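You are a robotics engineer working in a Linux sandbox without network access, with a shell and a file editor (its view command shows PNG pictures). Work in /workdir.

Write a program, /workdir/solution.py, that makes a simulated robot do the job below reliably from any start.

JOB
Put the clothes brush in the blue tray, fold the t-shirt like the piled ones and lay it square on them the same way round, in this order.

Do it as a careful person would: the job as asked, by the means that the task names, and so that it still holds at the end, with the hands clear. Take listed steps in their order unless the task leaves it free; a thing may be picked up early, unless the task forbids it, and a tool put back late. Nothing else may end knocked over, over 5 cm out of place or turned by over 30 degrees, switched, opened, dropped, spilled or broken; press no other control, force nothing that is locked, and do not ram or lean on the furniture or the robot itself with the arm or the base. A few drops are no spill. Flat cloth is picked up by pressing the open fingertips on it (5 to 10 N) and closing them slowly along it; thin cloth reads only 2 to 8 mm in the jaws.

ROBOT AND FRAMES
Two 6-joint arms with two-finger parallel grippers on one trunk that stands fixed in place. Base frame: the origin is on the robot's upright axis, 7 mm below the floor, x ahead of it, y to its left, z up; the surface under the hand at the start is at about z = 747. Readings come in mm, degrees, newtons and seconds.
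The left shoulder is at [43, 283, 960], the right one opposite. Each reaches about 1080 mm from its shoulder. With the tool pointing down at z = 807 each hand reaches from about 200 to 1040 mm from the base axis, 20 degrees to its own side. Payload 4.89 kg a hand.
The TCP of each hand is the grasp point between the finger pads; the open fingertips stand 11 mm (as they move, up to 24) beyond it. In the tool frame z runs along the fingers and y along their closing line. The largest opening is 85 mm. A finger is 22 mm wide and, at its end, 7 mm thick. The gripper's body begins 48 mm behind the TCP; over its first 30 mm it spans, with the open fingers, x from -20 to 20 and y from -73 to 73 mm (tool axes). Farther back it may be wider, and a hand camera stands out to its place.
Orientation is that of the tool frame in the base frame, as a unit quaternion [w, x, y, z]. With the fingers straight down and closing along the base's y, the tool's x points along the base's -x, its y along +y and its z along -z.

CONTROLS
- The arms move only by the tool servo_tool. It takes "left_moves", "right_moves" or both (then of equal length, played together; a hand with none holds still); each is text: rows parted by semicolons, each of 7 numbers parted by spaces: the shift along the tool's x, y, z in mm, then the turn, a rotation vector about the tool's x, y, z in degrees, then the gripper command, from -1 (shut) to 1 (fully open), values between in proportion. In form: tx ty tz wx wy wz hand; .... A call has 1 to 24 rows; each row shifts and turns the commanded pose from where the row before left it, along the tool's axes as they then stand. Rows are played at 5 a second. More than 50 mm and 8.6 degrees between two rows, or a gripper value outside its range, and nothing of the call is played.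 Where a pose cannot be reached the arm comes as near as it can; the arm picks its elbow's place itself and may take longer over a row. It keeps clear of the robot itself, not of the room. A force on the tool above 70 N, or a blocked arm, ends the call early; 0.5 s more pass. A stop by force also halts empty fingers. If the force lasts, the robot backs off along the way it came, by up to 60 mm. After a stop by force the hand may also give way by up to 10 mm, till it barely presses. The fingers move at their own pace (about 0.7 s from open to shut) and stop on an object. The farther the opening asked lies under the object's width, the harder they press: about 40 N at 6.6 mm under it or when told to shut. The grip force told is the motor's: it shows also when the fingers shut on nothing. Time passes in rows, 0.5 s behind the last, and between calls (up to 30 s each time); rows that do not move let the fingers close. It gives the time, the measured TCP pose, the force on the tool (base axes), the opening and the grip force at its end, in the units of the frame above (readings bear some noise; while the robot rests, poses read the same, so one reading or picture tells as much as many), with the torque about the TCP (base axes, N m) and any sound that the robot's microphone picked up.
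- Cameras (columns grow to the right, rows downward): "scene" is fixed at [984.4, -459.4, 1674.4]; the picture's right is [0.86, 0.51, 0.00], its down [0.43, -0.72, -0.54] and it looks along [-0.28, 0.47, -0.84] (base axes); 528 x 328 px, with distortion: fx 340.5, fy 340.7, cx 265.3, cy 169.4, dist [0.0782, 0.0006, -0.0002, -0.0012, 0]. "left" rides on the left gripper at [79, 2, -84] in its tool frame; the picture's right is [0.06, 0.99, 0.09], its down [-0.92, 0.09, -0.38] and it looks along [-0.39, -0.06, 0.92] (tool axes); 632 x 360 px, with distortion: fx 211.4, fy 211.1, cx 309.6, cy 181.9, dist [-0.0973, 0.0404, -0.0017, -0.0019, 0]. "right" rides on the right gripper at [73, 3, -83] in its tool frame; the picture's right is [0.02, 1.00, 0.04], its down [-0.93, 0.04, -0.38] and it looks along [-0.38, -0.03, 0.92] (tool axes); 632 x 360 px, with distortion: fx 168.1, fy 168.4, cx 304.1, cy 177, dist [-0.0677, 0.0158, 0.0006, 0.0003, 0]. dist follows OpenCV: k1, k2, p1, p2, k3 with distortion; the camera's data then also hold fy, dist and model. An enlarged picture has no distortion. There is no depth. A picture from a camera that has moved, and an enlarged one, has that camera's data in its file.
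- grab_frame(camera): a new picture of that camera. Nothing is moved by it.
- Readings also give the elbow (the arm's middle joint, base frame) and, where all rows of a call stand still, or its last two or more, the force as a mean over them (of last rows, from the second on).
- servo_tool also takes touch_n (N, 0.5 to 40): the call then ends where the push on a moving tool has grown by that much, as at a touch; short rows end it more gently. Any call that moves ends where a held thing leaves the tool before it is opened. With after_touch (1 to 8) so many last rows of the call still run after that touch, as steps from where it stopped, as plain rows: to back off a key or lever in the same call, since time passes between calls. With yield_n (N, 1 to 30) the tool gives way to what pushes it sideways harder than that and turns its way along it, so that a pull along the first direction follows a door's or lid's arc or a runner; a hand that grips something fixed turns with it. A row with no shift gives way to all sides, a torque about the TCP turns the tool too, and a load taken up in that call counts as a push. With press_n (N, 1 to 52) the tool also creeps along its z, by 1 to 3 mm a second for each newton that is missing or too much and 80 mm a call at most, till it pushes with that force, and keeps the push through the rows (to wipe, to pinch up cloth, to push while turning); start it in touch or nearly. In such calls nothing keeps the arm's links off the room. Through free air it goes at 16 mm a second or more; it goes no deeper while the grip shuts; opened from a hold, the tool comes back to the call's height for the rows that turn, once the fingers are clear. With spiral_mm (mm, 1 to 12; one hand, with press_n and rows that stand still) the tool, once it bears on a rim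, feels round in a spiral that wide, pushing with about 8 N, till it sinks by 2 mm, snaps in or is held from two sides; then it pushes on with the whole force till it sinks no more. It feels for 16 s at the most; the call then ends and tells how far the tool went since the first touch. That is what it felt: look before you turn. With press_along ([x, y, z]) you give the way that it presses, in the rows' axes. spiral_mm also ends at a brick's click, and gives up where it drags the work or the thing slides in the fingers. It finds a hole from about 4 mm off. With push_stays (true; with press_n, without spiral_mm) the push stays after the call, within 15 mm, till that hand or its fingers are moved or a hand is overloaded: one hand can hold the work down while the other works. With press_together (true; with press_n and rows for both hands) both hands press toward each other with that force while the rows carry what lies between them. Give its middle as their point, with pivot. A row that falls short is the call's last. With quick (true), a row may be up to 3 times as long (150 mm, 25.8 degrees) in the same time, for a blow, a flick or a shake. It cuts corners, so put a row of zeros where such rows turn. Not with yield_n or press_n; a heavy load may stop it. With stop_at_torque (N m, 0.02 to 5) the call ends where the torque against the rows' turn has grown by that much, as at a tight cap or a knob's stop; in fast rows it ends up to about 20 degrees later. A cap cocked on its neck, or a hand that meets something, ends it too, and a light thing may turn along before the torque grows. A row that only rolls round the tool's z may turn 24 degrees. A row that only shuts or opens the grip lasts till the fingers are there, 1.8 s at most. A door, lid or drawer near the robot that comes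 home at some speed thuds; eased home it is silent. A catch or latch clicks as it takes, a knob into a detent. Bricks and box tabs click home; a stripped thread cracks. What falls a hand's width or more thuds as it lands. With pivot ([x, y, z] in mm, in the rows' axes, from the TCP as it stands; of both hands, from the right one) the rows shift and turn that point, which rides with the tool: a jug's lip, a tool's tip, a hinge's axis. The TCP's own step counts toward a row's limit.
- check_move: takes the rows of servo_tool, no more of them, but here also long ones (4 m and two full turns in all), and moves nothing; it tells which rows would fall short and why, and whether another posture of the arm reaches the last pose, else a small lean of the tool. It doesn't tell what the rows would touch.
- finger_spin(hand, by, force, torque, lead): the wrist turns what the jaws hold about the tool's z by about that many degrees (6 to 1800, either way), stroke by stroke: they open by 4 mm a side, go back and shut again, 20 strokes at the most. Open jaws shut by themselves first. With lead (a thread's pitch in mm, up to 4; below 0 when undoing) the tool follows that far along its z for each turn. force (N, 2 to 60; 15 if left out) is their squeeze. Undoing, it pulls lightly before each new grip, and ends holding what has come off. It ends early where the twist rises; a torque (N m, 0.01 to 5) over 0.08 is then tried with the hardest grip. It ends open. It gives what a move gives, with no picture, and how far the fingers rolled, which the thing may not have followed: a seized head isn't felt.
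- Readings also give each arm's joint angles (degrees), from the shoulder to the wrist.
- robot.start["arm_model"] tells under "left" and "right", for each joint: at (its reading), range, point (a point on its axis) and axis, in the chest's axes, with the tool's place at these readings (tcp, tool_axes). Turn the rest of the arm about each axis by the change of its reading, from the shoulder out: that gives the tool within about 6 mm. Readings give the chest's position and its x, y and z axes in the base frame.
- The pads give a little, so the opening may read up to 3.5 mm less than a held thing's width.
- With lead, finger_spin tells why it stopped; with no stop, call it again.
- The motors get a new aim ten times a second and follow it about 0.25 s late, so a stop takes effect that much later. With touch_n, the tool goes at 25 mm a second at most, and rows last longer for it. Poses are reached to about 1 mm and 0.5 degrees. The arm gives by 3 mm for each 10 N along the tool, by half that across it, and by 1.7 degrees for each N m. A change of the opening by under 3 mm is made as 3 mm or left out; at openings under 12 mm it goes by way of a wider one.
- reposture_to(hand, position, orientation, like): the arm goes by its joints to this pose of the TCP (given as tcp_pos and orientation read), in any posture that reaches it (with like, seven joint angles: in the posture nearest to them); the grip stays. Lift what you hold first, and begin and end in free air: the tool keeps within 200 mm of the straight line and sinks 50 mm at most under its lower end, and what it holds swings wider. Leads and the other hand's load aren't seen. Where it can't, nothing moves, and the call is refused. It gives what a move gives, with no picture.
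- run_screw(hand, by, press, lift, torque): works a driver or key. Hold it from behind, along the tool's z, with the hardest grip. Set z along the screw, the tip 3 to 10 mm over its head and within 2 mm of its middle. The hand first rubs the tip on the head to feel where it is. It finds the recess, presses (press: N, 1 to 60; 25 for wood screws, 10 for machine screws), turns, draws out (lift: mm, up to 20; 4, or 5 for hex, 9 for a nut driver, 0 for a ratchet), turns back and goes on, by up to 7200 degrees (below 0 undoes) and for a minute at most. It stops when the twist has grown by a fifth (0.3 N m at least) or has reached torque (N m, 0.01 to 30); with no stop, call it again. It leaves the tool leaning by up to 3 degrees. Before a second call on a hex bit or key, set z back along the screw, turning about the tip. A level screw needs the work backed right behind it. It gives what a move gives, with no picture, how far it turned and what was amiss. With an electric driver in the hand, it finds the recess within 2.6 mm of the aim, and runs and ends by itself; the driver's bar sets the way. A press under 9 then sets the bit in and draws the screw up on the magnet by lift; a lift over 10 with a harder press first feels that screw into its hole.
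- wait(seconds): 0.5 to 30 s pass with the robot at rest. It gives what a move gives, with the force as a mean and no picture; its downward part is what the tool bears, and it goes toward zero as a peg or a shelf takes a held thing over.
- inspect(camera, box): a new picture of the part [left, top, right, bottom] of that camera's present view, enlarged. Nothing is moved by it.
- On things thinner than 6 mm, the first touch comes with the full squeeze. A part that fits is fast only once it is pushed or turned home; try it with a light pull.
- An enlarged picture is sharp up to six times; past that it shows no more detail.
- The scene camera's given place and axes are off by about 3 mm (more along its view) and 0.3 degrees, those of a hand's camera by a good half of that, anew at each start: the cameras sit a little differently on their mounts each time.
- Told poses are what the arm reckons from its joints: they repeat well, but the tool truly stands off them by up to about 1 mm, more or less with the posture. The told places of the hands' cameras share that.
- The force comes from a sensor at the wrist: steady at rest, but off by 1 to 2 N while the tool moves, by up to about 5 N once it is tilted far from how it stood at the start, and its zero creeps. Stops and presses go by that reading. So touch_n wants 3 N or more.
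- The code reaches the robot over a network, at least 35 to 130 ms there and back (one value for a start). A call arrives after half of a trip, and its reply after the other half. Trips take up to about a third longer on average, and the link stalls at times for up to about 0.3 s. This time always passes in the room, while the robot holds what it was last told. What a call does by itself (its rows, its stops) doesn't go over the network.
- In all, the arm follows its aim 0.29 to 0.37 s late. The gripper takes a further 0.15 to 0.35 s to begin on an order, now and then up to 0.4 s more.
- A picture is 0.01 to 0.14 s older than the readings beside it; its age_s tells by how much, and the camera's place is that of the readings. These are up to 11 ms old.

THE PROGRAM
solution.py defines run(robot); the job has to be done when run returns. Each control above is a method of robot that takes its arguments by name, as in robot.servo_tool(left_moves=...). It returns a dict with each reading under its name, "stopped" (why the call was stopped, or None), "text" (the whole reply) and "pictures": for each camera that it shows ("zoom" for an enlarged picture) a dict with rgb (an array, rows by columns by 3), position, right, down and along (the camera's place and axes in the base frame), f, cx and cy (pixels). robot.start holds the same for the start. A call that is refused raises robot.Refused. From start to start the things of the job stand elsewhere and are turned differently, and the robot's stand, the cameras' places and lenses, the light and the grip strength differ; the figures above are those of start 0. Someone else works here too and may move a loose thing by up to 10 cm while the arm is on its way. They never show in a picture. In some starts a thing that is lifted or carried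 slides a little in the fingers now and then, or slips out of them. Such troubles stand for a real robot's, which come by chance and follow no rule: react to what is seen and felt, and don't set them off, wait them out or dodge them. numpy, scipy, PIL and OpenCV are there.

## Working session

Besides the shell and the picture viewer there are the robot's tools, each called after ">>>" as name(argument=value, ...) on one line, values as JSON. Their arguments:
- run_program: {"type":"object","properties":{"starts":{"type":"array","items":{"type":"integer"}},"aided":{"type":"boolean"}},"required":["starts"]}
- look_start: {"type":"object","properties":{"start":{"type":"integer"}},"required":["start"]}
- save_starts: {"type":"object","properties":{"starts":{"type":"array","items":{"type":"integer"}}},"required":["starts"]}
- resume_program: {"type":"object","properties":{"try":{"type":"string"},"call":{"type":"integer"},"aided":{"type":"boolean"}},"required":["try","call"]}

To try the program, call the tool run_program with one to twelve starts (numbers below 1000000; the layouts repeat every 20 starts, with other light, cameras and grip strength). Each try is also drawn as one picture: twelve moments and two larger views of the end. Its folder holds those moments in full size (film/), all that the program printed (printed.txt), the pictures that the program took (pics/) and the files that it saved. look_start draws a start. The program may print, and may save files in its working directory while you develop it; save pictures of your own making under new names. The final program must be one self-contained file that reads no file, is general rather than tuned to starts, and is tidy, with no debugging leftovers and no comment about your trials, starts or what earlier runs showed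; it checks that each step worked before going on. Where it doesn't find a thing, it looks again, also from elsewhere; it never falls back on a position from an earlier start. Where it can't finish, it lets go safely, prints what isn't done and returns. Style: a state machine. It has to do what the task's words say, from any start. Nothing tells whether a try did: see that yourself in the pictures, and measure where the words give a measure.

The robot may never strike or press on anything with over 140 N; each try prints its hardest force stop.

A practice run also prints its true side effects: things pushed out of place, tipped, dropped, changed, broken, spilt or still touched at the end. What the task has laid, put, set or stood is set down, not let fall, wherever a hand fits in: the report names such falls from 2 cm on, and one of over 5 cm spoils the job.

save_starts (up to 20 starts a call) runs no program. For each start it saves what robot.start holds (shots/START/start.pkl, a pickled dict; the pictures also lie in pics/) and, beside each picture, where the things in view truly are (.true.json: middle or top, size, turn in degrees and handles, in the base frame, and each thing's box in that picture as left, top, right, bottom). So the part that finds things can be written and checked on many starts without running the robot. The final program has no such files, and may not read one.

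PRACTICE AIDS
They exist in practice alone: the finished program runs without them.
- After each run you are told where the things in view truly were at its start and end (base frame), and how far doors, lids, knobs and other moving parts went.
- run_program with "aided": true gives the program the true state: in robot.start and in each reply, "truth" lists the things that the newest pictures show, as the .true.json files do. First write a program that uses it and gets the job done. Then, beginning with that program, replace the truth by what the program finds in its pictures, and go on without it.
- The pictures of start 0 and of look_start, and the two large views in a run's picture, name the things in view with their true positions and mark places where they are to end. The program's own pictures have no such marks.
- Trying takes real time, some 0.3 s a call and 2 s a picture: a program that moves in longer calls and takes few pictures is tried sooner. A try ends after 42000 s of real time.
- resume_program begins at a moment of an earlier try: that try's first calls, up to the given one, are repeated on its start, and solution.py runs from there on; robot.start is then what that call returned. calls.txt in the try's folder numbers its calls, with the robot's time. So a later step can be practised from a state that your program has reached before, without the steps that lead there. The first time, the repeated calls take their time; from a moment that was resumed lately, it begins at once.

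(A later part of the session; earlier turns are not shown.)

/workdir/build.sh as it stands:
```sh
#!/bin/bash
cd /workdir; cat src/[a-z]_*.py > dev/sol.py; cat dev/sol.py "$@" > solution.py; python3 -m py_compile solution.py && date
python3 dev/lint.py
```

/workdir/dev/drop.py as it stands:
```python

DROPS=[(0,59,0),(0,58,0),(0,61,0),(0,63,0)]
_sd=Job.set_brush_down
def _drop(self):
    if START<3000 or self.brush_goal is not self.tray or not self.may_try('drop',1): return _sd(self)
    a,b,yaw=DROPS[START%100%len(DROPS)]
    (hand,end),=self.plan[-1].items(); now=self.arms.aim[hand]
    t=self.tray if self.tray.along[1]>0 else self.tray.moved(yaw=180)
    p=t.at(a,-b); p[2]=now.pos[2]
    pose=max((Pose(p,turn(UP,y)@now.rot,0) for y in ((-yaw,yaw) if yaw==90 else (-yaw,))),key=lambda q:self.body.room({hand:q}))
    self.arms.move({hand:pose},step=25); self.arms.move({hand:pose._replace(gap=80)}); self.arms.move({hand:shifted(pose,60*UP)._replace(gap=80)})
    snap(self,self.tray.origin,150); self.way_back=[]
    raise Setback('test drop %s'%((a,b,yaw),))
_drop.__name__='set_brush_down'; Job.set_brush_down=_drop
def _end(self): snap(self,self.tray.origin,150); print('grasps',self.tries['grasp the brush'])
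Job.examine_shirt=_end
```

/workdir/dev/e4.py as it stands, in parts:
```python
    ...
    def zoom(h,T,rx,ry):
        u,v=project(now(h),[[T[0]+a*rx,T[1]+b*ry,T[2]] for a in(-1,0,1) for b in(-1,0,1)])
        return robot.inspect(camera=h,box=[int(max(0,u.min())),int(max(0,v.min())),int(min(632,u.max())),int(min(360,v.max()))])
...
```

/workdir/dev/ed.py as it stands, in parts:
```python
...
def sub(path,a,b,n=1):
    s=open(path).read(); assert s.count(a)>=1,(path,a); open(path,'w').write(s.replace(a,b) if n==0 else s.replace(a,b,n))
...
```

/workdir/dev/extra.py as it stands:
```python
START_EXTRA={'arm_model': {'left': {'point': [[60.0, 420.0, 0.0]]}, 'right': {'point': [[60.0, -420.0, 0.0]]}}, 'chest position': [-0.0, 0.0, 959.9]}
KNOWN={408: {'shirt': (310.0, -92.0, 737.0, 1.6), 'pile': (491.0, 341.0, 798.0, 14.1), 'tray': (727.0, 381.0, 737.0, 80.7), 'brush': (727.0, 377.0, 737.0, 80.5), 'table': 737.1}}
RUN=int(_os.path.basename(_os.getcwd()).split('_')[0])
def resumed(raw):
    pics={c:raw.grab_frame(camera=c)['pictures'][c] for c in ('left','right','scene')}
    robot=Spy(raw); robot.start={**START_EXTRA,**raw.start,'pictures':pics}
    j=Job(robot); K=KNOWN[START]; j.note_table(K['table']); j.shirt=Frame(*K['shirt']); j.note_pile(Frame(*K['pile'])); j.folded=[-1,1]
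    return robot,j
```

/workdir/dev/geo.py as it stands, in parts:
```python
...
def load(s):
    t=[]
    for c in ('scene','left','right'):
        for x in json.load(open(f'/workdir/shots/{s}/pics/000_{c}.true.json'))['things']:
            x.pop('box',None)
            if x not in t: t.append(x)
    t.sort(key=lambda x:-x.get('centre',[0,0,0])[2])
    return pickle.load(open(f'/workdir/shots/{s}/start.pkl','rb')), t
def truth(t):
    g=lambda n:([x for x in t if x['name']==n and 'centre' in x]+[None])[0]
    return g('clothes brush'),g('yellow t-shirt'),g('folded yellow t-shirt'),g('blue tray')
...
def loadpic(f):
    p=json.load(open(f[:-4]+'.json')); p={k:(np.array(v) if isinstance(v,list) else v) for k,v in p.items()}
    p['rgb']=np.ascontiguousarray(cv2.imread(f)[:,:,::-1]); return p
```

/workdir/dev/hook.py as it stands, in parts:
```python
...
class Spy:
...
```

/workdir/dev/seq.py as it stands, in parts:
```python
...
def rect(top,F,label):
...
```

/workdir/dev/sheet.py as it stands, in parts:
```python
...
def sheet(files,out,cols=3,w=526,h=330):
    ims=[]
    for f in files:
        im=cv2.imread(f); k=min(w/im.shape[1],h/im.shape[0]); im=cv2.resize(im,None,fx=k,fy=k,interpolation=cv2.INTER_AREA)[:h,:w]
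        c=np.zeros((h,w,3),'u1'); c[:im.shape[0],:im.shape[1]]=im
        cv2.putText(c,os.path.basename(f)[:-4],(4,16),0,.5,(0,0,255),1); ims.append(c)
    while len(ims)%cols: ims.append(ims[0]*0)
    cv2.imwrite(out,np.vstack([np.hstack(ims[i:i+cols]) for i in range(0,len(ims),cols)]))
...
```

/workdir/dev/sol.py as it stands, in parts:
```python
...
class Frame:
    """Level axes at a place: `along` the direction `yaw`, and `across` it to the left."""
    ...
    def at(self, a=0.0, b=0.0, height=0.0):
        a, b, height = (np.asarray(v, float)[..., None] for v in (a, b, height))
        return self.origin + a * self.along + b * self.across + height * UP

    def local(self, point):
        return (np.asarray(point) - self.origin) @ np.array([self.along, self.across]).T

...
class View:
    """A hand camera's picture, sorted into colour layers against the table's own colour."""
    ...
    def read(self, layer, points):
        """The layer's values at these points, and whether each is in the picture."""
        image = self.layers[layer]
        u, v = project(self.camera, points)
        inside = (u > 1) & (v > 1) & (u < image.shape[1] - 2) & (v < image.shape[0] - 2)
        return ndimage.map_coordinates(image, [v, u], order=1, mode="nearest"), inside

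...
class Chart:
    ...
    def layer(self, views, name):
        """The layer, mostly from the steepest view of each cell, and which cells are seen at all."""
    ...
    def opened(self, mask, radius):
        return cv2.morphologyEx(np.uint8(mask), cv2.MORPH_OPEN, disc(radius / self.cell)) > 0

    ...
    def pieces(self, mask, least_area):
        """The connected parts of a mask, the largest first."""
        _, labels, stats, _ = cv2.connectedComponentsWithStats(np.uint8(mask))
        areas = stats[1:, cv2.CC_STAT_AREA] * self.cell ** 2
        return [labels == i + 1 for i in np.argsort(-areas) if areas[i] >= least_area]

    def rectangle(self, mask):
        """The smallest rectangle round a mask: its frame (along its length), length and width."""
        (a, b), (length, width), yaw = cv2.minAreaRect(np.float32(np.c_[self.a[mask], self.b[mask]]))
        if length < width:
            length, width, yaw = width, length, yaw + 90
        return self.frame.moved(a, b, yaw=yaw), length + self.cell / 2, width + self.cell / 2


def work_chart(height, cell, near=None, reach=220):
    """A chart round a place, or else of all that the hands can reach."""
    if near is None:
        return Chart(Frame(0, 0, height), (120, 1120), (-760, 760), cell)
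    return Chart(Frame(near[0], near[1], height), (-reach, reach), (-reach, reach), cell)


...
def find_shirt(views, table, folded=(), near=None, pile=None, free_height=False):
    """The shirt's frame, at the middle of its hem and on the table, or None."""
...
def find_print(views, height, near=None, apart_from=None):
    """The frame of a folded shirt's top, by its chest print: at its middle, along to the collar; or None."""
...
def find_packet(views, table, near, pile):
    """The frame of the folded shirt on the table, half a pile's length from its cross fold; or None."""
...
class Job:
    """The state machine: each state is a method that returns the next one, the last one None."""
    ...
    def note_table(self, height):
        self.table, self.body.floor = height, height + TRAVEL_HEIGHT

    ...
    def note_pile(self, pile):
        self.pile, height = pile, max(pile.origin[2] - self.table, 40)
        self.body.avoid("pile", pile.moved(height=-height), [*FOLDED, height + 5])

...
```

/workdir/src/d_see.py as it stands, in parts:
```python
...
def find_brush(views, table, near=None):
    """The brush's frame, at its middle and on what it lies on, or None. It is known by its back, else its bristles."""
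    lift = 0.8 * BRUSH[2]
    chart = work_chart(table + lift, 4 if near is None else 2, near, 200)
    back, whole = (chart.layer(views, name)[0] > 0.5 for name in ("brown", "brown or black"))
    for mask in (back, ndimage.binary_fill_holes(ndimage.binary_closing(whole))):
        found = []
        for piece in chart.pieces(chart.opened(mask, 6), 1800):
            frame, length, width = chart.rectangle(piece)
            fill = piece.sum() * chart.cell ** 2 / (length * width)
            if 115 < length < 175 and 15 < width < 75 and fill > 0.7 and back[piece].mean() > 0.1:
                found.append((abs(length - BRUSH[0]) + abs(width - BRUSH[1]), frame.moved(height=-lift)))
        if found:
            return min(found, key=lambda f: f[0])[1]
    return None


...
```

>>> run_program(starts=[3101,3104,3106,3107,2033], aided=true)

```text
start 3101: the program ran to its end; ended at 87 s after 62 calls; force stops 0; side effects: none; picture: runs/048_start3101/film.png
truly, at the start (base frame, mm): clothes brush middle [291.0, -325.0, 751.0], turned -26.0 degrees; blue tray top [641.0, 346.0, 738.0], turned -107.0 degrees; yellow t-shirt middle [484.0, -92.0, 737.0], its own corners (two of the hem, then the upper outer ends) [[231.0, 101.0, 736.0], [224.0, -263.0, 736.0], [610.0, -361.0, 736.0], [530.0, -5.0, 747.0]], the middle of its top edge [710.0, -89.0, 736.0], 98% lying open; folded yellow t-shirt middle [395.0, 313.0, 786.0], turned -114.0 degrees; folded yellow t-shirt middle [394.0, 306.0, 765.0], turned -113.0 degrees; folded yellow t-shirt middle [402.0, 311.0, 744.0], turned -115.0 degrees; blue tray middle [641.0, 346.0, 746.0], turned -107.0 degrees
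truly, at the end (base frame, mm): clothes brush middle [643.0, 347.0, 756.0], turned -107.0 degrees; blue tray top [641.0, 346.0, 738.0], turned -107.0 degrees; yellow t-shirt middle [484.0, -92.0, 737.0], its own corners (two of the hem, then the upper outer ends) [[231.0, 101.0, 736.0], [224.0, -263.0, 736.0], [610.0, -361.0, 736.0], [530.0, -5.0, 747.0]], the middle of its top edge [710.0, -89.0, 736.0], 98% lying open; blue tray middle [641.0, 346.0, 746.0], turned -107.0 degrees; folded yellow t-shirt middle [395.0, 313.0, 786.0], turned -114.0 degrees; folded yellow t-shirt middle [394.0, 306.0, 765.0], turned -113.0 degrees; folded yellow t-shirt middle [402.0, 311.0, 744.0], turned -115.0 degrees
set_brush_down: test drop (0, 58, 0)
grasps 2

start 3104: the program ran to its end; ended at 81 s after 60 calls; force stops 0; side effects: none; picture: runs/048_start3104/film.png
truly, at the start (base frame, mm): clothes brush middle [508.0, -327.0, 762.0], turned 164.0 degrees; blue tray top [699.0, 394.0, 749.0], turned -73.0 degrees; yellow t-shirt middle [550.0, -46.0, 748.0], its own corners (two of the hem, then the upper outer ends) [[394.0, 40.0, 769.0], [285.0, -221.0, 747.0], [670.0, -322.0, 747.0], [681.0, 227.0, 747.0]], the middle of its top edge [773.0, -49.0, 746.0], 100% lying open; blue tray middle [699.0, 394.0, 757.0], turned -73.0 degrees; folded yellow t-shirt middle [426.0, 337.0, 797.0], turned -87.0 degrees; folded yellow t-shirt middle [432.0, 335.0, 776.0], turned -86.0 degrees; folded yellow t-shirt middle [437.0, 340.0, 755.0], turned -88.0 degrees
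truly, at the end (base frame, mm): clothes brush middle [701.0, 393.0, 767.0], turned 107.0 degrees; blue tray top [699.0, 394.0, 749.0], turned -73.0 degrees; yellow t-shirt middle [550.0, -46.0, 748.0], its own corners (two of the hem, then the upper outer ends) [[394.0, 40.0, 769.0], [285.0, -221.0, 747.0], [670.0, -322.0, 747.0], [681.0, 227.0, 747.0]], the middle of its top edge [773.0, -49.0, 746.0], 100% lying open; blue tray middle [699.0, 394.0, 757.0], turned -73.0 degrees; folded yellow t-shirt middle [426.0, 337.0, 797.0], turned -87.0 degrees; folded yellow t-shirt middle [432.0, 335.0, 776.0], turned -86.0 degrees; folded yellow t-shirt middle [437.0, 340.0, 755.0], turned -88.0 degrees; red tape gun middle [549.0, 671.0, 774.0], turned 35.0 degrees
set_brush_down: test drop (0, 59, 0)
grasps 2

start 3106: the program ran to its end; ended at 116 s after 85 calls; force stops 0; side effects: none; picture: runs/048_start3106/film.png
truly, at the start (base frame, mm): clothes brush middle [530.0, -329.0, 753.0], turned -16.0 degrees; blue tray top [672.0, 417.0, 739.0], turned -81.0 degrees; yellow t-shirt middle [551.0, -49.0, 738.0], its own corners (two of the hem, then the upper outer ends) [[271.0, 100.0, 737.0], [345.0, -206.0, 737.0], [708.0, -307.0, 736.0], [645.0, 237.0, 737.0]], the middle of its top edge [772.0, -24.0, 737.0], 100% lying open; folded yellow t-shirt middle [430.0, 349.0, 787.0], turned -91.0 degrees; folded yellow t-shirt middle [433.0, 338.0, 766.0], turned -90.0 degrees; folded yellow t-shirt middle [438.0, 342.0, 745.0], turned -92.0 degrees; blue tray middle [672.0, 417.0, 747.0], turned -81.0 degrees
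truly, at the end (base frame, mm): clothes brush middle [673.0, 418.0, 762.0], turned -81.0 degrees; blue tray top [672.0, 417.0, 739.0], turned -81.0 degrees; yellow t-shirt middle [551.0, -49.0, 738.0], its own corners (two of the hem, then the upper outer ends) [[271.0, 100.0, 737.0], [345.0, -206.0, 737.0], [708.0, -307.0, 736.0], [645.0, 237.0, 737.0]], the middle of its top edge [772.0, -24.0, 737.0], 100% lying open; blue tray middle [672.0, 417.0, 747.0], turned -81.0 degrees; folded yellow t-shirt middle [430.0, 349.0, 787.0], turned -91.0 degrees; folded yellow t-shirt middle [433.0, 338.0, 766.0], turned -90.0 degrees; folded yellow t-shirt middle [438.0, 342.0, 745.0], turned -92.0 degrees
set_brush_down: test drop (0, 61, 0)
carry_brush: the tray is no longer where I aimed
grasps 3

start 3107: the program ran to its end; ended at 83 s after 61 calls; force stops 0; side effects: none; picture: runs/048_start3107/film.png
truly, at the start (base frame, mm): clothes brush middle [387.0, -285.0, 755.0], turned 22.0 degrees; blue tray top [650.0, 372.0, 742.0], turned -98.0 degrees; yellow t-shirt middle [508.0, -37.0, 741.0], its own corners (two of the hem, then the upper outer ends) [[240.0, 135.0, 741.0], [437.0, -142.0, 759.0], [627.0, -313.0, 739.0], [628.0, 235.0, 740.0]], the middle of its top edge [724.0, -40.0, 739.0], 94% lying open; folded yellow t-shirt middle [409.0, 359.0, 789.0], turned -90.0 degrees; folded yellow t-shirt middle [415.0, 354.0, 769.0], turned -88.0 degrees; folded yellow t-shirt middle [417.0, 358.0, 748.0], turned -91.0 degrees; blue tray middle [650.0, 372.0, 750.0], turned -98.0 degrees
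truly, at the end (base frame, mm): clothes brush middle [650.0, 372.0, 760.0], turned -98.0 degrees; blue tray top [650.0, 372.0, 742.0], turned -98.0 degrees; yellow t-shirt middle [508.0, -37.0, 741.0], its own corners (two of the hem, then the upper outer ends) [[240.0, 135.0, 741.0], [437.0, -142.0, 759.0], [627.0, -313.0, 739.0], [628.0, 235.0, 740.0]], the middle of its top edge [724.0, -40.0, 739.0], 94% lying open; blue tray middle [650.0, 372.0, 750.0], turned -98.0 degrees; folded yellow t-shirt middle [409.0, 359.0, 789.0], turned -90.0 degrees; folded yellow t-shirt middle [415.0, 354.0, 769.0], turned -88.0 degrees; folded yellow t-shirt middle [417.0, 358.0, 748.0], turned -91.0 degrees
set_brush_down: test drop (0, 63, 0)
grasps 2

start 2033: the program ran to its end; ended at 51 s after 35 calls; force stops 0; side effects: none; picture: runs/048_start2033/film.png
truly, at the start (base frame, mm): clothes brush middle [335.0, -276.0, 766.0], turned 7.0 degrees; blue tray top [706.0, 414.0, 753.0], turned -88.0 degrees; yellow t-shirt middle [505.0, -19.0, 752.0], its own corners (two of the hem, then the upper outer ends) [[264.0, 180.0, 751.0], [236.0, -183.0, 751.0], [537.0, -154.0, 772.0], [658.0, 238.0, 751.0]], the middle of its top edge [728.0, -45.0, 751.0], 99% lying open; blue tray middle [706.0, 414.0, 761.0], turned -88.0 degrees; folded yellow t-shirt middle [449.0, 433.0, 801.0], turned -112.0 degrees; folded yellow t-shirt middle [448.0, 420.0, 780.0], turned -110.0 degrees; folded yellow t-shirt middle [455.0, 426.0, 759.0], turned -113.0 degrees
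truly, at the end (base frame, mm): clothes brush middle [706.0, 417.0, 771.0], turned 91.0 degrees; blue tray top [706.0, 414.0, 753.0], turned -88.0 degrees; yellow t-shirt middle [505.0, -19.0, 752.0], its own corners (two of the hem, then the upper outer ends) [[264.0, 180.0, 751.0], [236.0, -183.0, 751.0], [537.0, -154.0, 772.0], [658.0, 238.0, 751.0]], the middle of its top edge [728.0, -45.0, 751.0], 99% lying open; blue tray middle [706.0, 414.0, 761.0], turned -88.0 degrees; folded yellow t-shirt middle [449.0, 433.0, 801.0], turned -112.0 degrees; folded yellow t-shirt middle [448.0, 420.0, 780.0], turned -110.0 degrees; folded yellow t-shirt middle [455.0, 426.0, 759.0], turned -113.0 degrees
grasps 1
```

```bash
cd /workdir && for s in 3001 3028; do tail -n 3 runs/047_start$s/log.txt | cut -c1-170; cat runs/047_start$s/printed.txt; done
cat > dev/res2.py <<'E'
def run(raw):
    import pickle
    pics={c:raw.grab_frame(camera=c)['pictures'][c] for c in ('left','right','scene')}
    robot=Spy(raw); robot.start={**START_EXTRA,**raw.start,'pictures':pics}
    j=Job(robot); j.note_table(749.); j.shirt=Frame(250,-2,749,-4.4); j.first_hem=250; j.note_pile(Frame(449,433,811,-22)); j.tray=Frame(706,414,749,-88)
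    j.survey=j.resume=j.look_for_brush; j.run()
E
head -1 dev/extra.py > dev/extra1.py; ./build.sh dev/hook.py dev/full.py dev/drop.py dev/extra1.py dev/res2.py
cd dev; python3 - <<'E'
from PIL import Image, ImageDraw
import glob
names=[sorted(glob.glob(f'/workdir/runs/{s}/pics/*zoom.png'))[-1] for s in ('047_start3025','048_start3101','048_start3104','048_start3106','048_start3107')]
W,H=280,200
S=Image.new('RGB',(5*W,H))
for i,n in enumerate(names):
    im=Image.open(n).convert('RGB'); im.thumbnail((W,H))
    ImageDraw.Draw(im).text((4,4),n[-22:],fill='white')
    S.paste(im,(i*W,0))
S.save('look.png')
E
```

```text
#64 grab_ {'camera': 'left'} real=72 
     T {corners: [[231,101,736],[225,-263,736],[610,-361,736],[701,17,738]],top_z: 755,own_corners: [[231,101,736],[225,-263,736],[610,-361,736],[530,-5,747]],lies_open: 
     P 395.0 313.0 796.0 -114.0
carry_brush: stopped in row 5 (right hand): the held thing left the tool; the commanded pose is now the measured one
set_brush_down: test drop (0, 57, 0)
#62 inspe {'camera': 'scene', 'box': [352, 84, 494, 186]} real=62 
     T {corners: [[307,100,738],[322,-261,739],[787,-157,751],[691,207,739]],top_z: 763,own_corners: [[307,100,738],[322,-261,739],[598,-174,746],[691,207,739]],lies_open
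     P 488.0 343.0 799.0 -76.0
set_brush_down: test drop (-105, 0, 0)
grasps 2
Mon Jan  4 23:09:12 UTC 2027
```

View /workdir/dev/look.png

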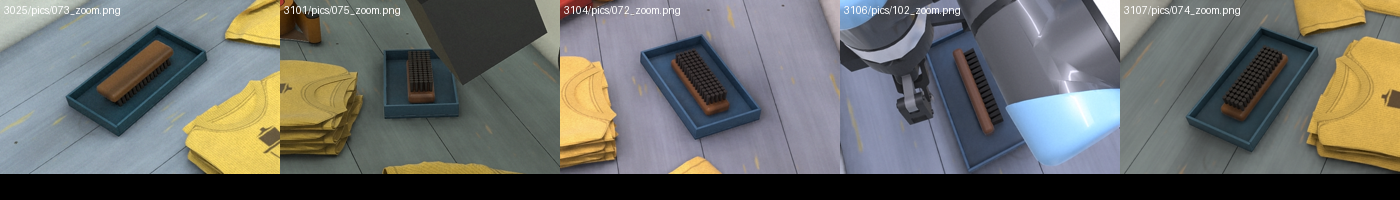

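>>> resume_program(try="045_start2033", call=25, aided=false)

```text
start 2033: the program ran to its end; ended at 88 s after 36 calls; force stops 0; side effects: none; picture: runs/049_start2033/film.png
truly, at the start (base frame, mm): clothes brush middle [335.0, -276.0, 766.0], turned 7.0 degrees; blue tray top [706.0, 414.0, 753.0], turned -88.0 degrees; yellow t-shirt middle [505.0, -19.0, 752.0], its own corners (two of the hem, then the upper outer ends) [[264.0, 180.0, 751.0], [236.0, -183.0, 751.0], [537.0, -154.0, 772.0], [658.0, 238.0, 751.0]], the middle of its top edge [728.0, -45.0, 751.0], 99% lying open; blue tray middle [706.0, 414.0, 761.0], turned -88.0 degrees; folded yellow t-shirt middle [449.0, 433.0, 801.0], turned -112.0 degrees; folded yellow t-shirt middle [448.0, 420.0, 780.0], turned -110.0 degrees; folded yellow t-shirt middle [455.0, 426.0, 759.0], turned -113.0 degrees
truly, at the end (base frame, mm): clothes brush middle [704.0, 417.0, 771.0], turned -88.0 degrees; blue tray top [706.0, 414.0, 753.0], turned -88.0 degrees; yellow t-shirt middle [505.0, -19.0, 752.0], its own corners (two of the hem, then the upper outer ends) [[264.0, 180.0, 751.0], [236.0, -183.0, 751.0], [537.0, -154.0, 772.0], [658.0, 238.0, 751.0]], the middle of its top edge [728.0, -45.0, 751.0], 99% lying open; blue tray middle [706.0, 414.0, 761.0], turned -88.0 degrees; folded yellow t-shirt middle [449.0, 433.0, 801.0], turned -112.0 degrees; folded yellow t-shirt middle [448.0, 420.0, 780.0], turned -110.0 degrees; folded yellow t-shirt middle [455.0, 426.0, 759.0], turned -113.0 degrees
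grasps 1
```

```bash
cd /workdir && ./build.sh && cp -r src dev/src_049 && cd dev && cat > pk2.py <<'E'
from seq import *
import io,contextlib
exec(open('vw.py').read().split("for d in")[0])
View.hidden=lambda s,p: np.zeros(p.shape[:-1],bool)
rows=[]
for a in sys.argv[1:]:
    d=glob.glob(f'/workdir/runs/{a}')[0]; s=int(d.split('start')[-1])
    p=geo.truth(geo.load(s%20)[1])[2]; P=Frame(*p['centre'][:2], p['foot_top_z'][1], p['yaw']+90); table=P.origin[2]-62
    fs=sorted(glob.glob(d+'/pics/*.png')); R=[i for i,f in enumerate(fs) if f.endswith('right.png') and fs[i-1].endswith('left.png')]
    pic=geo.loadpic(fs[R[-2]-3]); strip=[View(geo.loadpic(fs[R[-3]-k]),None) for k in (2,3)]
    S=find_shirt(strip,table,[-1,1],None,P)
    F=find_packet([View(pic,None)],table,S.at(329),P); C=find_print([View(pic,None)],table+22,S.at(329),P.origin)
    last=geo.loadpic(fs[-1]); C2=find_print([View(last,None)],P.origin[2]+22,P.origin)
    print(s,'strip %.1f packet-strip %.1f print-packet %.1f | on pile print %.1f  turn %.0f'%(S.yaw,F.yaw-S.yaw,C.yaw-F.yaw,C2.yaw-P.yaw,P.yaw-F.yaw))
    with contextlib.redirect_stdout(io.StringIO()): rows.append(np.vstack([rect(pic,F,str(s)),rect(last,P,'pile')]))
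cv2.imwrite('/workdir/dev/sheet.png',np.hstack(rows[:5])[:,:,::-1])
E
python3 pk2.py 045_start2028 045_start2033 044_start2014 045_start2032 045_start2031 $(cd ../runs; ls -d 044* 045* | grep -v "2028\|2033\|2014\|2032\|2031")
```

```text
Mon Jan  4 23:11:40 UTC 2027Traceback (most recent call last):
  File "/workdir/dev/pk2.py", line 4, in <module>
    View.hidden=lambda s,p: np.zeros(p.shape[:-1],bool)
    ^^^^
NameError: name 'View' is not defined
```

View /workdir/dev/sheet.png

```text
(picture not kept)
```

```bash
cd /workdir/dev && sed -i '3a from sol import View,find_shirt,find_packet,find_print' pk2.py && python3 pk2.py 045_start2028 045_start2033 044_start2014 045_start2032 045_start2031 $(cd ../runs; ls -d 044* 045* | grep -v "2028\|2033\|2014\|2032\|2031")
```

```text
2028 strip 1.9 packet-strip -4.0 print-packet -4.2 | on pile print -7.4  turn 16
2033 strip -4.1 packet-strip 0.2 print-packet -4.9 | on pile print -8.7  turn -18
2014 strip -0.8 packet-strip -2.5 print-packet -1.8 | on pile print -5.0  turn -6
2032 strip 5.0 packet-strip -2.9 print-packet 2.0 | on pile print -5.1  turn 34
2031 strip 0.1 packet-strip -0.1 print-packet 1.5 | on pile print -5.0  turn -25
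2012 strip 6.2 packet-strip -1.6 print-packet -3.6 | on pile print -2.8  turn 31
2013 strip -3.9 packet-strip 2.6 print-packet -0.5 | on pile print -0.2  turn -21
2015 strip -6.6 packet-strip 1.2 print-packet -2.3 | on pile print -0.8  turn 0
2016 strip -1.9 packet-strip -1.5 print-packet -1.7 | on pile print 0.2  turn 7
2017 strip -2.1 packet-strip -0.0 print-packet -2.6 | on pile print -3.0  turn 8
2018 strip -6.1 packet-strip -1.9 print-packet 2.0 | on pile print 0.6  turn 11
2019 strip 4.2 packet-strip 0.8 print-packet -2.2 | on pile print -0.6  turn 22
2020 strip -3.7 packet-strip 1.0 print-packet 1.7 | on pile print 0.5  turn 14
2021 strip -0.8 packet-strip -1.3 print-packet 0.5 | on pile print 0.7  turn -22
2022 strip -1.0 packet-strip -1.4 print-packet -2.9 | on pile print -2.3  turn 12
2023 strip 6.5 packet-strip 0.9 print-packet -2.4 | on pile print -3.9  turn 12
2024 strip -0.8 packet-strip 1.6 print-packet 0.3 | on pile print 2.5  turn 2
2025 strip 6.9 packet-strip -0.9 print-packet -1.3 | on pile print 0.9  turn -5
2026 strip 6.8 packet-strip -0.5 print-packet -0.5 | on pile print -1.5  turn -7
2027 strip 0.5 packet-strip -2.3 print-packet -0.4 | on pile print -1.5  turn 2
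2029 strip -0.2 packet-strip -0.6 print-packet -0.3 | on pile print -1.6  turn 22
2030 strip 2.5 packet-strip -2.6 print-packet -1.3 | on pile print 2.3  turn -4
2034 strip -0.8 packet-strip 1.8 print-packet 1.8 | on pile print 0.7  turn -10
2035 strip -6.8 packet-strip -1.7 print-packet -2.0 | on pile print -2.1  turn 3
```

View /workdir/dev/sheet.png

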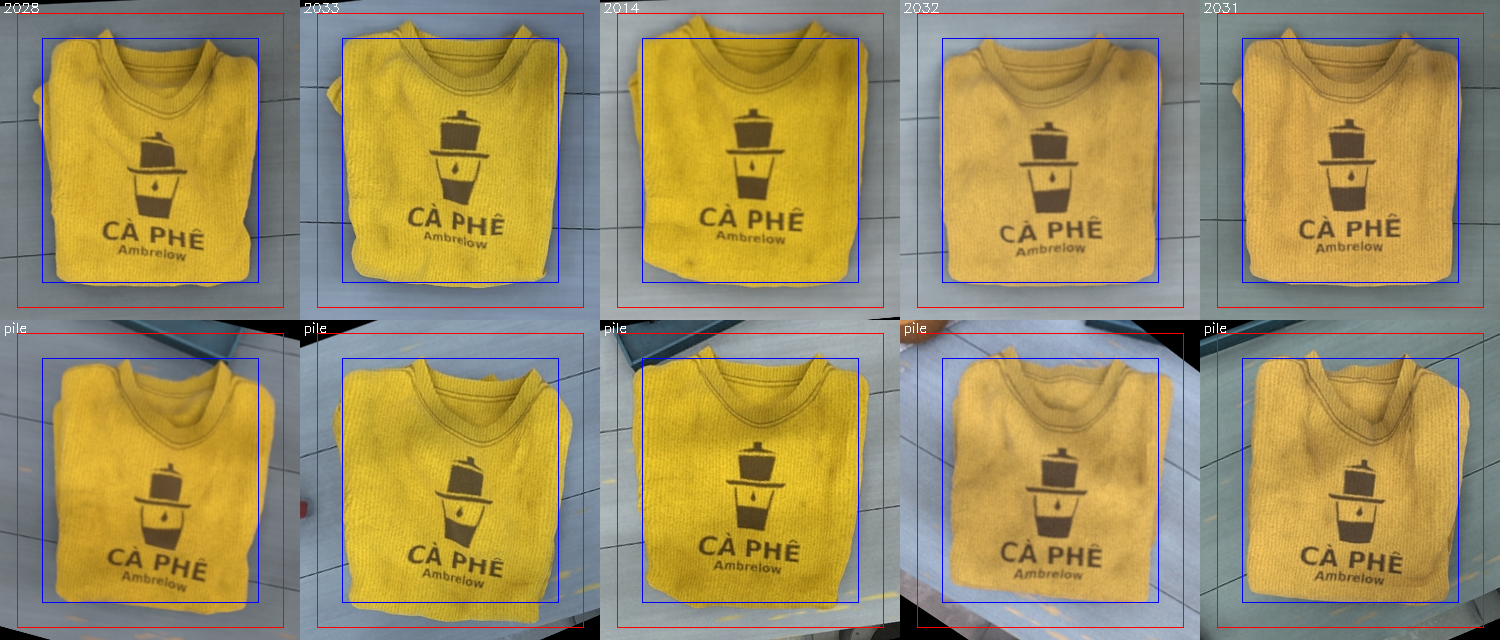

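```bash
cd /workdir/dev && cat > tb2.py <<'E'
import sys,glob,numpy as np,geo
from multiprocessing import Pool
from sol import *
View.hidden=lambda s,p: np.zeros(p.shape[:-1],bool)
def one(d):
    s=int(d.split('start')[-1]); p=geo.truth(geo.load(s%20)[1])[2]; table=p['foot_top_z'][1]-62
    out=[];n=0
    for f in sorted(glob.glob(d+'/pics/*.png'))[3:]:
        v=View(geo.loadpic(f),None)
        if v.camera['position'][2]<table+300: continue
        n+=1; chart=work_chart(table+28,4)
        back,whole=(chart.layer([v],k)[0]>0.5 for k in ("brown","brown or black"))
        for piece in chart.pieces(chart.opened(ndimage.binary_fill_holes(ndimage.binary_closing(whole)),6),1800):
            fr,l,w=chart.rectangle(piece); fill=piece.sum()*16/(l*w)
            if 115<l<175 and 15<w<75 and fill>0.7 and back[piece].mean()>0.1:
                T=[t for t in geo.load(s%20)[1] if t['name'] in('clothes brush','blue tray') and 'centre' in t]
                if min(np.hypot(*(fr.origin[:2]-t['centre'][:2])) for t in T)>50: out.append((s,f.split('/')[-1],fr.origin[:2].round().tolist(),round(l),round(w),round(back[piece].mean(),2)))
    return n,out
R=Pool(4).map(one,[d for d in glob.glob('/workdir/runs/04[45]_*')+glob.glob('/workdir/runs/039_*') if '2033' not in d])
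print(sum(n for n,_ in R),'pictures')
for _,o in R:
    for x in o: print(x)
E
python3 tb2.py 2>&1 | tail -n 25
```

```text
679 pictures
(2017, '040_zoom.png', [524.0, -157.0], 147, 50, np.float64(1.0))
(2017, '040_zoom.png', [506.0, 131.0], 143, 20, np.float64(0.14))
(2020, '049_zoom.png', [672.0, -55.0], 140, 48, np.float64(1.0))
(2019, '040_zoom.png', [656.0, -93.0], 141, 46, np.float64(1.0))
(2025, '003_left.png', [344.0, 733.0], 118, 31, np.float64(0.28))
(2023, '003_zoom.png', [424.0, 546.0], 147, 46, np.float64(0.29))
(2023, '004_zoom.png', [434.0, 526.0], 143, 47, np.float64(0.24))
(2023, '134_zoom.png', [434.0, 535.0], 143, 27, np.float64(0.17))
(2023, '183_zoom.png', [433.0, 534.0], 145, 29, np.float64(0.16))
(2006, '108_zoom.png', [345.0, 555.0], 126, 27, np.float64(0.13))
(2003, '003_zoom.png', [429.0, 530.0], 124, 22, np.float64(0.17))
(2000, '040_zoom.png', [671.0, -57.0], 142, 47, np.float64(1.0))
```

```bash
cd /workdir/dev && cat > tb3.py <<'E'
import sys,glob,numpy as np,geo
from sol import *
View.hidden=lambda s,p: np.zeros(p.shape[:-1],bool)
F=[('F',f) for p in ('044_start2017/pics/040','045_start2025/pics/003','044_start2023/pics/003','044_start2023/pics/004','044_start2023/pics/134','039_start2006/pics/108','039_start2003/pics/003') for f in glob.glob('/workdir/runs/'+p+'*.png')]
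F+=[('T',f) for d in ('046_start3001','048_start3101','048_start3104','048_start3107') for f in sorted(glob.glob(f'/workdir/runs/{d}/pics/*.png')) if int(f.split('/')[-1][:3])>40]
for tag,f in F:
    s=int(f.split('start')[-1][:4]); p=geo.truth(geo.load(s%20)[1])[2]; table=p['foot_top_z'][1]-62
    v=View(geo.loadpic(f),None)
    if not table+300<v.camera['position'][2]<table+620: continue
    cell=2 if v.camera['position'][2]<table+400 else 4
    chart=work_chart(table+28,cell)
    back,whole=(chart.layer([v],k)[0]>0.5 for k in ("brown","brown or black"))
    for piece in chart.pieces(chart.opened(ndimage.binary_fill_holes(ndimage.binary_closing(whole)),6),1800):
        fr,l,w=chart.rectangle(piece); fill=piece.sum()*cell**2/(l*w)
        if 115<l<175 and 15<w<75 and fill>0.7 and back[piece].mean()>.05:
            a=fr.local(chart.points[piece])[:,0]; b=back[piece]
            print(tag,s,cell,round(l),round(w),'fill %.2f back %.2f ends %.2f'%(fill,b.mean(),min(b[a>l/2-14].mean(),b[a<14-l/2].mean())),end=' | ')
E
python3 tb3.py
```

```text
F 2017 2 144 48 fill 0.96 back 1.00 ends 1.00 | F 2017 2 128 20 fill 0.76 back 0.13 ends 0.07 | F 2025 4 145 68 fill 0.91 back 0.90 ends 0.92 | F 2025 4 118 31 fill 0.77 back 0.28 ends 0.47 | F 2023 4 147 46 fill 0.83 back 0.29 ends 0.46 | F 2023 4 146 64 fill 0.90 back 0.97 ends 0.97 | F 2023 4 143 47 fill 0.71 back 0.24 ends 0.39 | F 2023 4 143 27 fill 0.86 back 0.17 ends 0.20 | F 2006 4 126 27 fill 0.76 back 0.13 ends 0.15 | F 2003 4 124 22 fill 0.75 back 0.17 ends 0.08 | T 3001 2 134 56 fill 0.89 back 0.85 ends 0.96 | T 3001 4 135 50 fill 0.92 back 0.72 ends 0.75 | T 3001 4 157 45 fill 0.90 back 0.56 ends 0.00 | T 3001 4 136 58 fill 0.90 back 0.70 ends 0.79 | T 3001 4 145 45 fill 0.92 back 0.35 ends 0.03 | T 3001 4 142 47 fill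 0.91 back 0.44 ends 0.19 | T 3001 4 134 54 fill 0.73 back 0.05 ends 0.00 | T 3001 4 170 45 fill 0.88 back 0.46 ends 0.00 | T 3001 4 142 53 fill 0.84 back 0.57 ends 0.47 | T 3001 4 175 54 fill 0.84 back 0.39 ends 0.00 | T 3001 4 135 55 fill 0.76 back 0.58 ends 0.82 | T 3101 2 134 56 fill 0.90 back 0.55 ends 0.75 | T 3101 4 137 51 fill 0.92 back 0.61 ends 0.84 | T 3101 4 153 45 fill 0.89 back 0.58 ends 0.11 | T 3101 2 134 50 fill 0.87 back 0.62 ends 0.80 | T 3101 2 136 44 fill 0.94 back 0.66 ends 0.78 | T 3101 2 137 45 fill 0.93 back 0.65 ends 0.77 | T 3104 4 133 53 fill 0.91 back 0.51 ends 0.64 | T 3104 4 156 63 fill 0.87 back 0.45 ends 0.03 | T 3104 2 134 51 fill 0.92 back 0.37 ends 0.61 | T 3104 2 139 48 fill 0.90 back 0.34 ends 0.56 | T 3104 2 139 48 fill 0.91 back 0.35 ends 0.62 | T 3107 2 137 59 fill 0.86 back 0.52 ends 0.75 | T 3107 4 137 53 fill 0.92 back 0.58 ends 0.78 | T 3107 4 158 49 fill 0.88 back 0.46 ends 0.00 | T 3107 2 135 49 fill 0.91 back 0.63 ends 0.81 | T 3107 2 140 47 fill 0.93 back 0.58 ends 0.70 | T 3107 2 139 46 fill 0.94 back 0.58 ends 0.72 | 
```

```bash
cd /workdir/dev && python3 - <<'E'
from ed import *
sub('src/d_see.py','back[piece].mean() > 0.1','back[piece].mean() > 0.3')
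E
cd /workdir && ./build.sh && rm -rf dev/src_049 && cp -r src dev/src_050 && cp solution.py dev/final_050.py && sed -n '/def aim_at_brush/,/states: the shirt/p' solution.py; awk 'length>120' solution.py | wc -l
```

```text
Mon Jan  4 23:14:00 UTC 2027
    def aim_at_brush(self):
        """Come down over the brush. Where no one hand reaches both it and the tray, it is set down between them."""
        higher = OVER_RIM if rim_in_grip(self.brush, self.tray) else 0.0
        brush = self.brush.moved(height=higher)
        for self.brush_goal in (self.tray, self.shirt.moved(200)):
            self.plan = plan_brush(self.body, brush, self.brush_goal.moved(height=higher))
            if self.body.room_for(self.plan) >= ROOM - 10:
                break
        hand, = self.plan[0]
        self.arms.travel({**self.plan[1], OTHER[hand]: parked(OTHER[hand])})
        views = [self.eyes.take(hand)]
        self.arms.move(lifted(self.plan[0], 32), step=25)
        views.append(self.eyes.take(hand))
        if not all(lies_there(view, brush) for view in views) and self.may_try("aim at the brush", 3):
            raise Setback("the brush is no longer where I aimed")
        return self.grasp_brush

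    def grasp_brush(self):
        (hand, pose), = self.plan[0].items()
        if not self.may_try("grasp the brush", 5):
            raise Failure("the brush won't go in the tray")
        if self.arms.touch({hand: pose}, 6, 5) and self.arms.measured(hand).pos[2] > pose.pos[2] + 10:
            raise Setback("the fingers met something beside the brush")
        self.arms.grip([hand], BRUSH[1] + 10, 0, 0)
        if not BRUSH[2] - 8 < self.arms.gap(hand) < BRUSH[1] + 10:
            raise Setback("the brush isn't in the fingers")
        return self.carry_brush

    def carry_brush(self):
        (hand, end), = self.plan[-1].items()
        self.brush = None
        way = plan_carry(self.body, hand, self.arms.aim[hand], end, self.pile)
        self.arms.move(way[0], step=15)
        self.arms.move(*way[1:], step=35)
        self.way_back = way[::-1]
        if self.brush_goal is self.tray:
            bare = bare_area([self.eyes.take(hand)], "blue", self.tray.moved(height=TRAY[2] - 5), box_outline(TRAY), 10)
            if bare > 1000 and self.may_try("aim at the tray", 2):
                raise Setback("the tray is no longer where I aimed")
        return self.set_brush_down

    def set_brush_down(self):
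        (hand, end), = self.plan[-1].items()
        level = self.table + BRUSH_GRIP
        below = {hand: Pose(np.array([*end.pos[:2], level - 10]), end.rot, 0)}
        touched = self.arms.holds(hand) and self.arms.touch(below, 5, 2)
        if touched and self.arms.measured(hand).pos[2] > level + 10:
            self.arms.touch(below, 12, 2)  # levels a brush that has tilted in the fingers
        if not self.arms.holds(hand):
            raise Setback("the brush has left the fingers")
        if not touched or self.arms.measured(hand).pos[2] > end.pos[2] + TRAY[2] - 5:
            raise Setback("the brush hasn't come down where it should")
        self.release([hand])
        self.brush = Frame(*end.pos[:2], self.table)
        return self.look_for_brush

    # ---- states: the shirt
0
```

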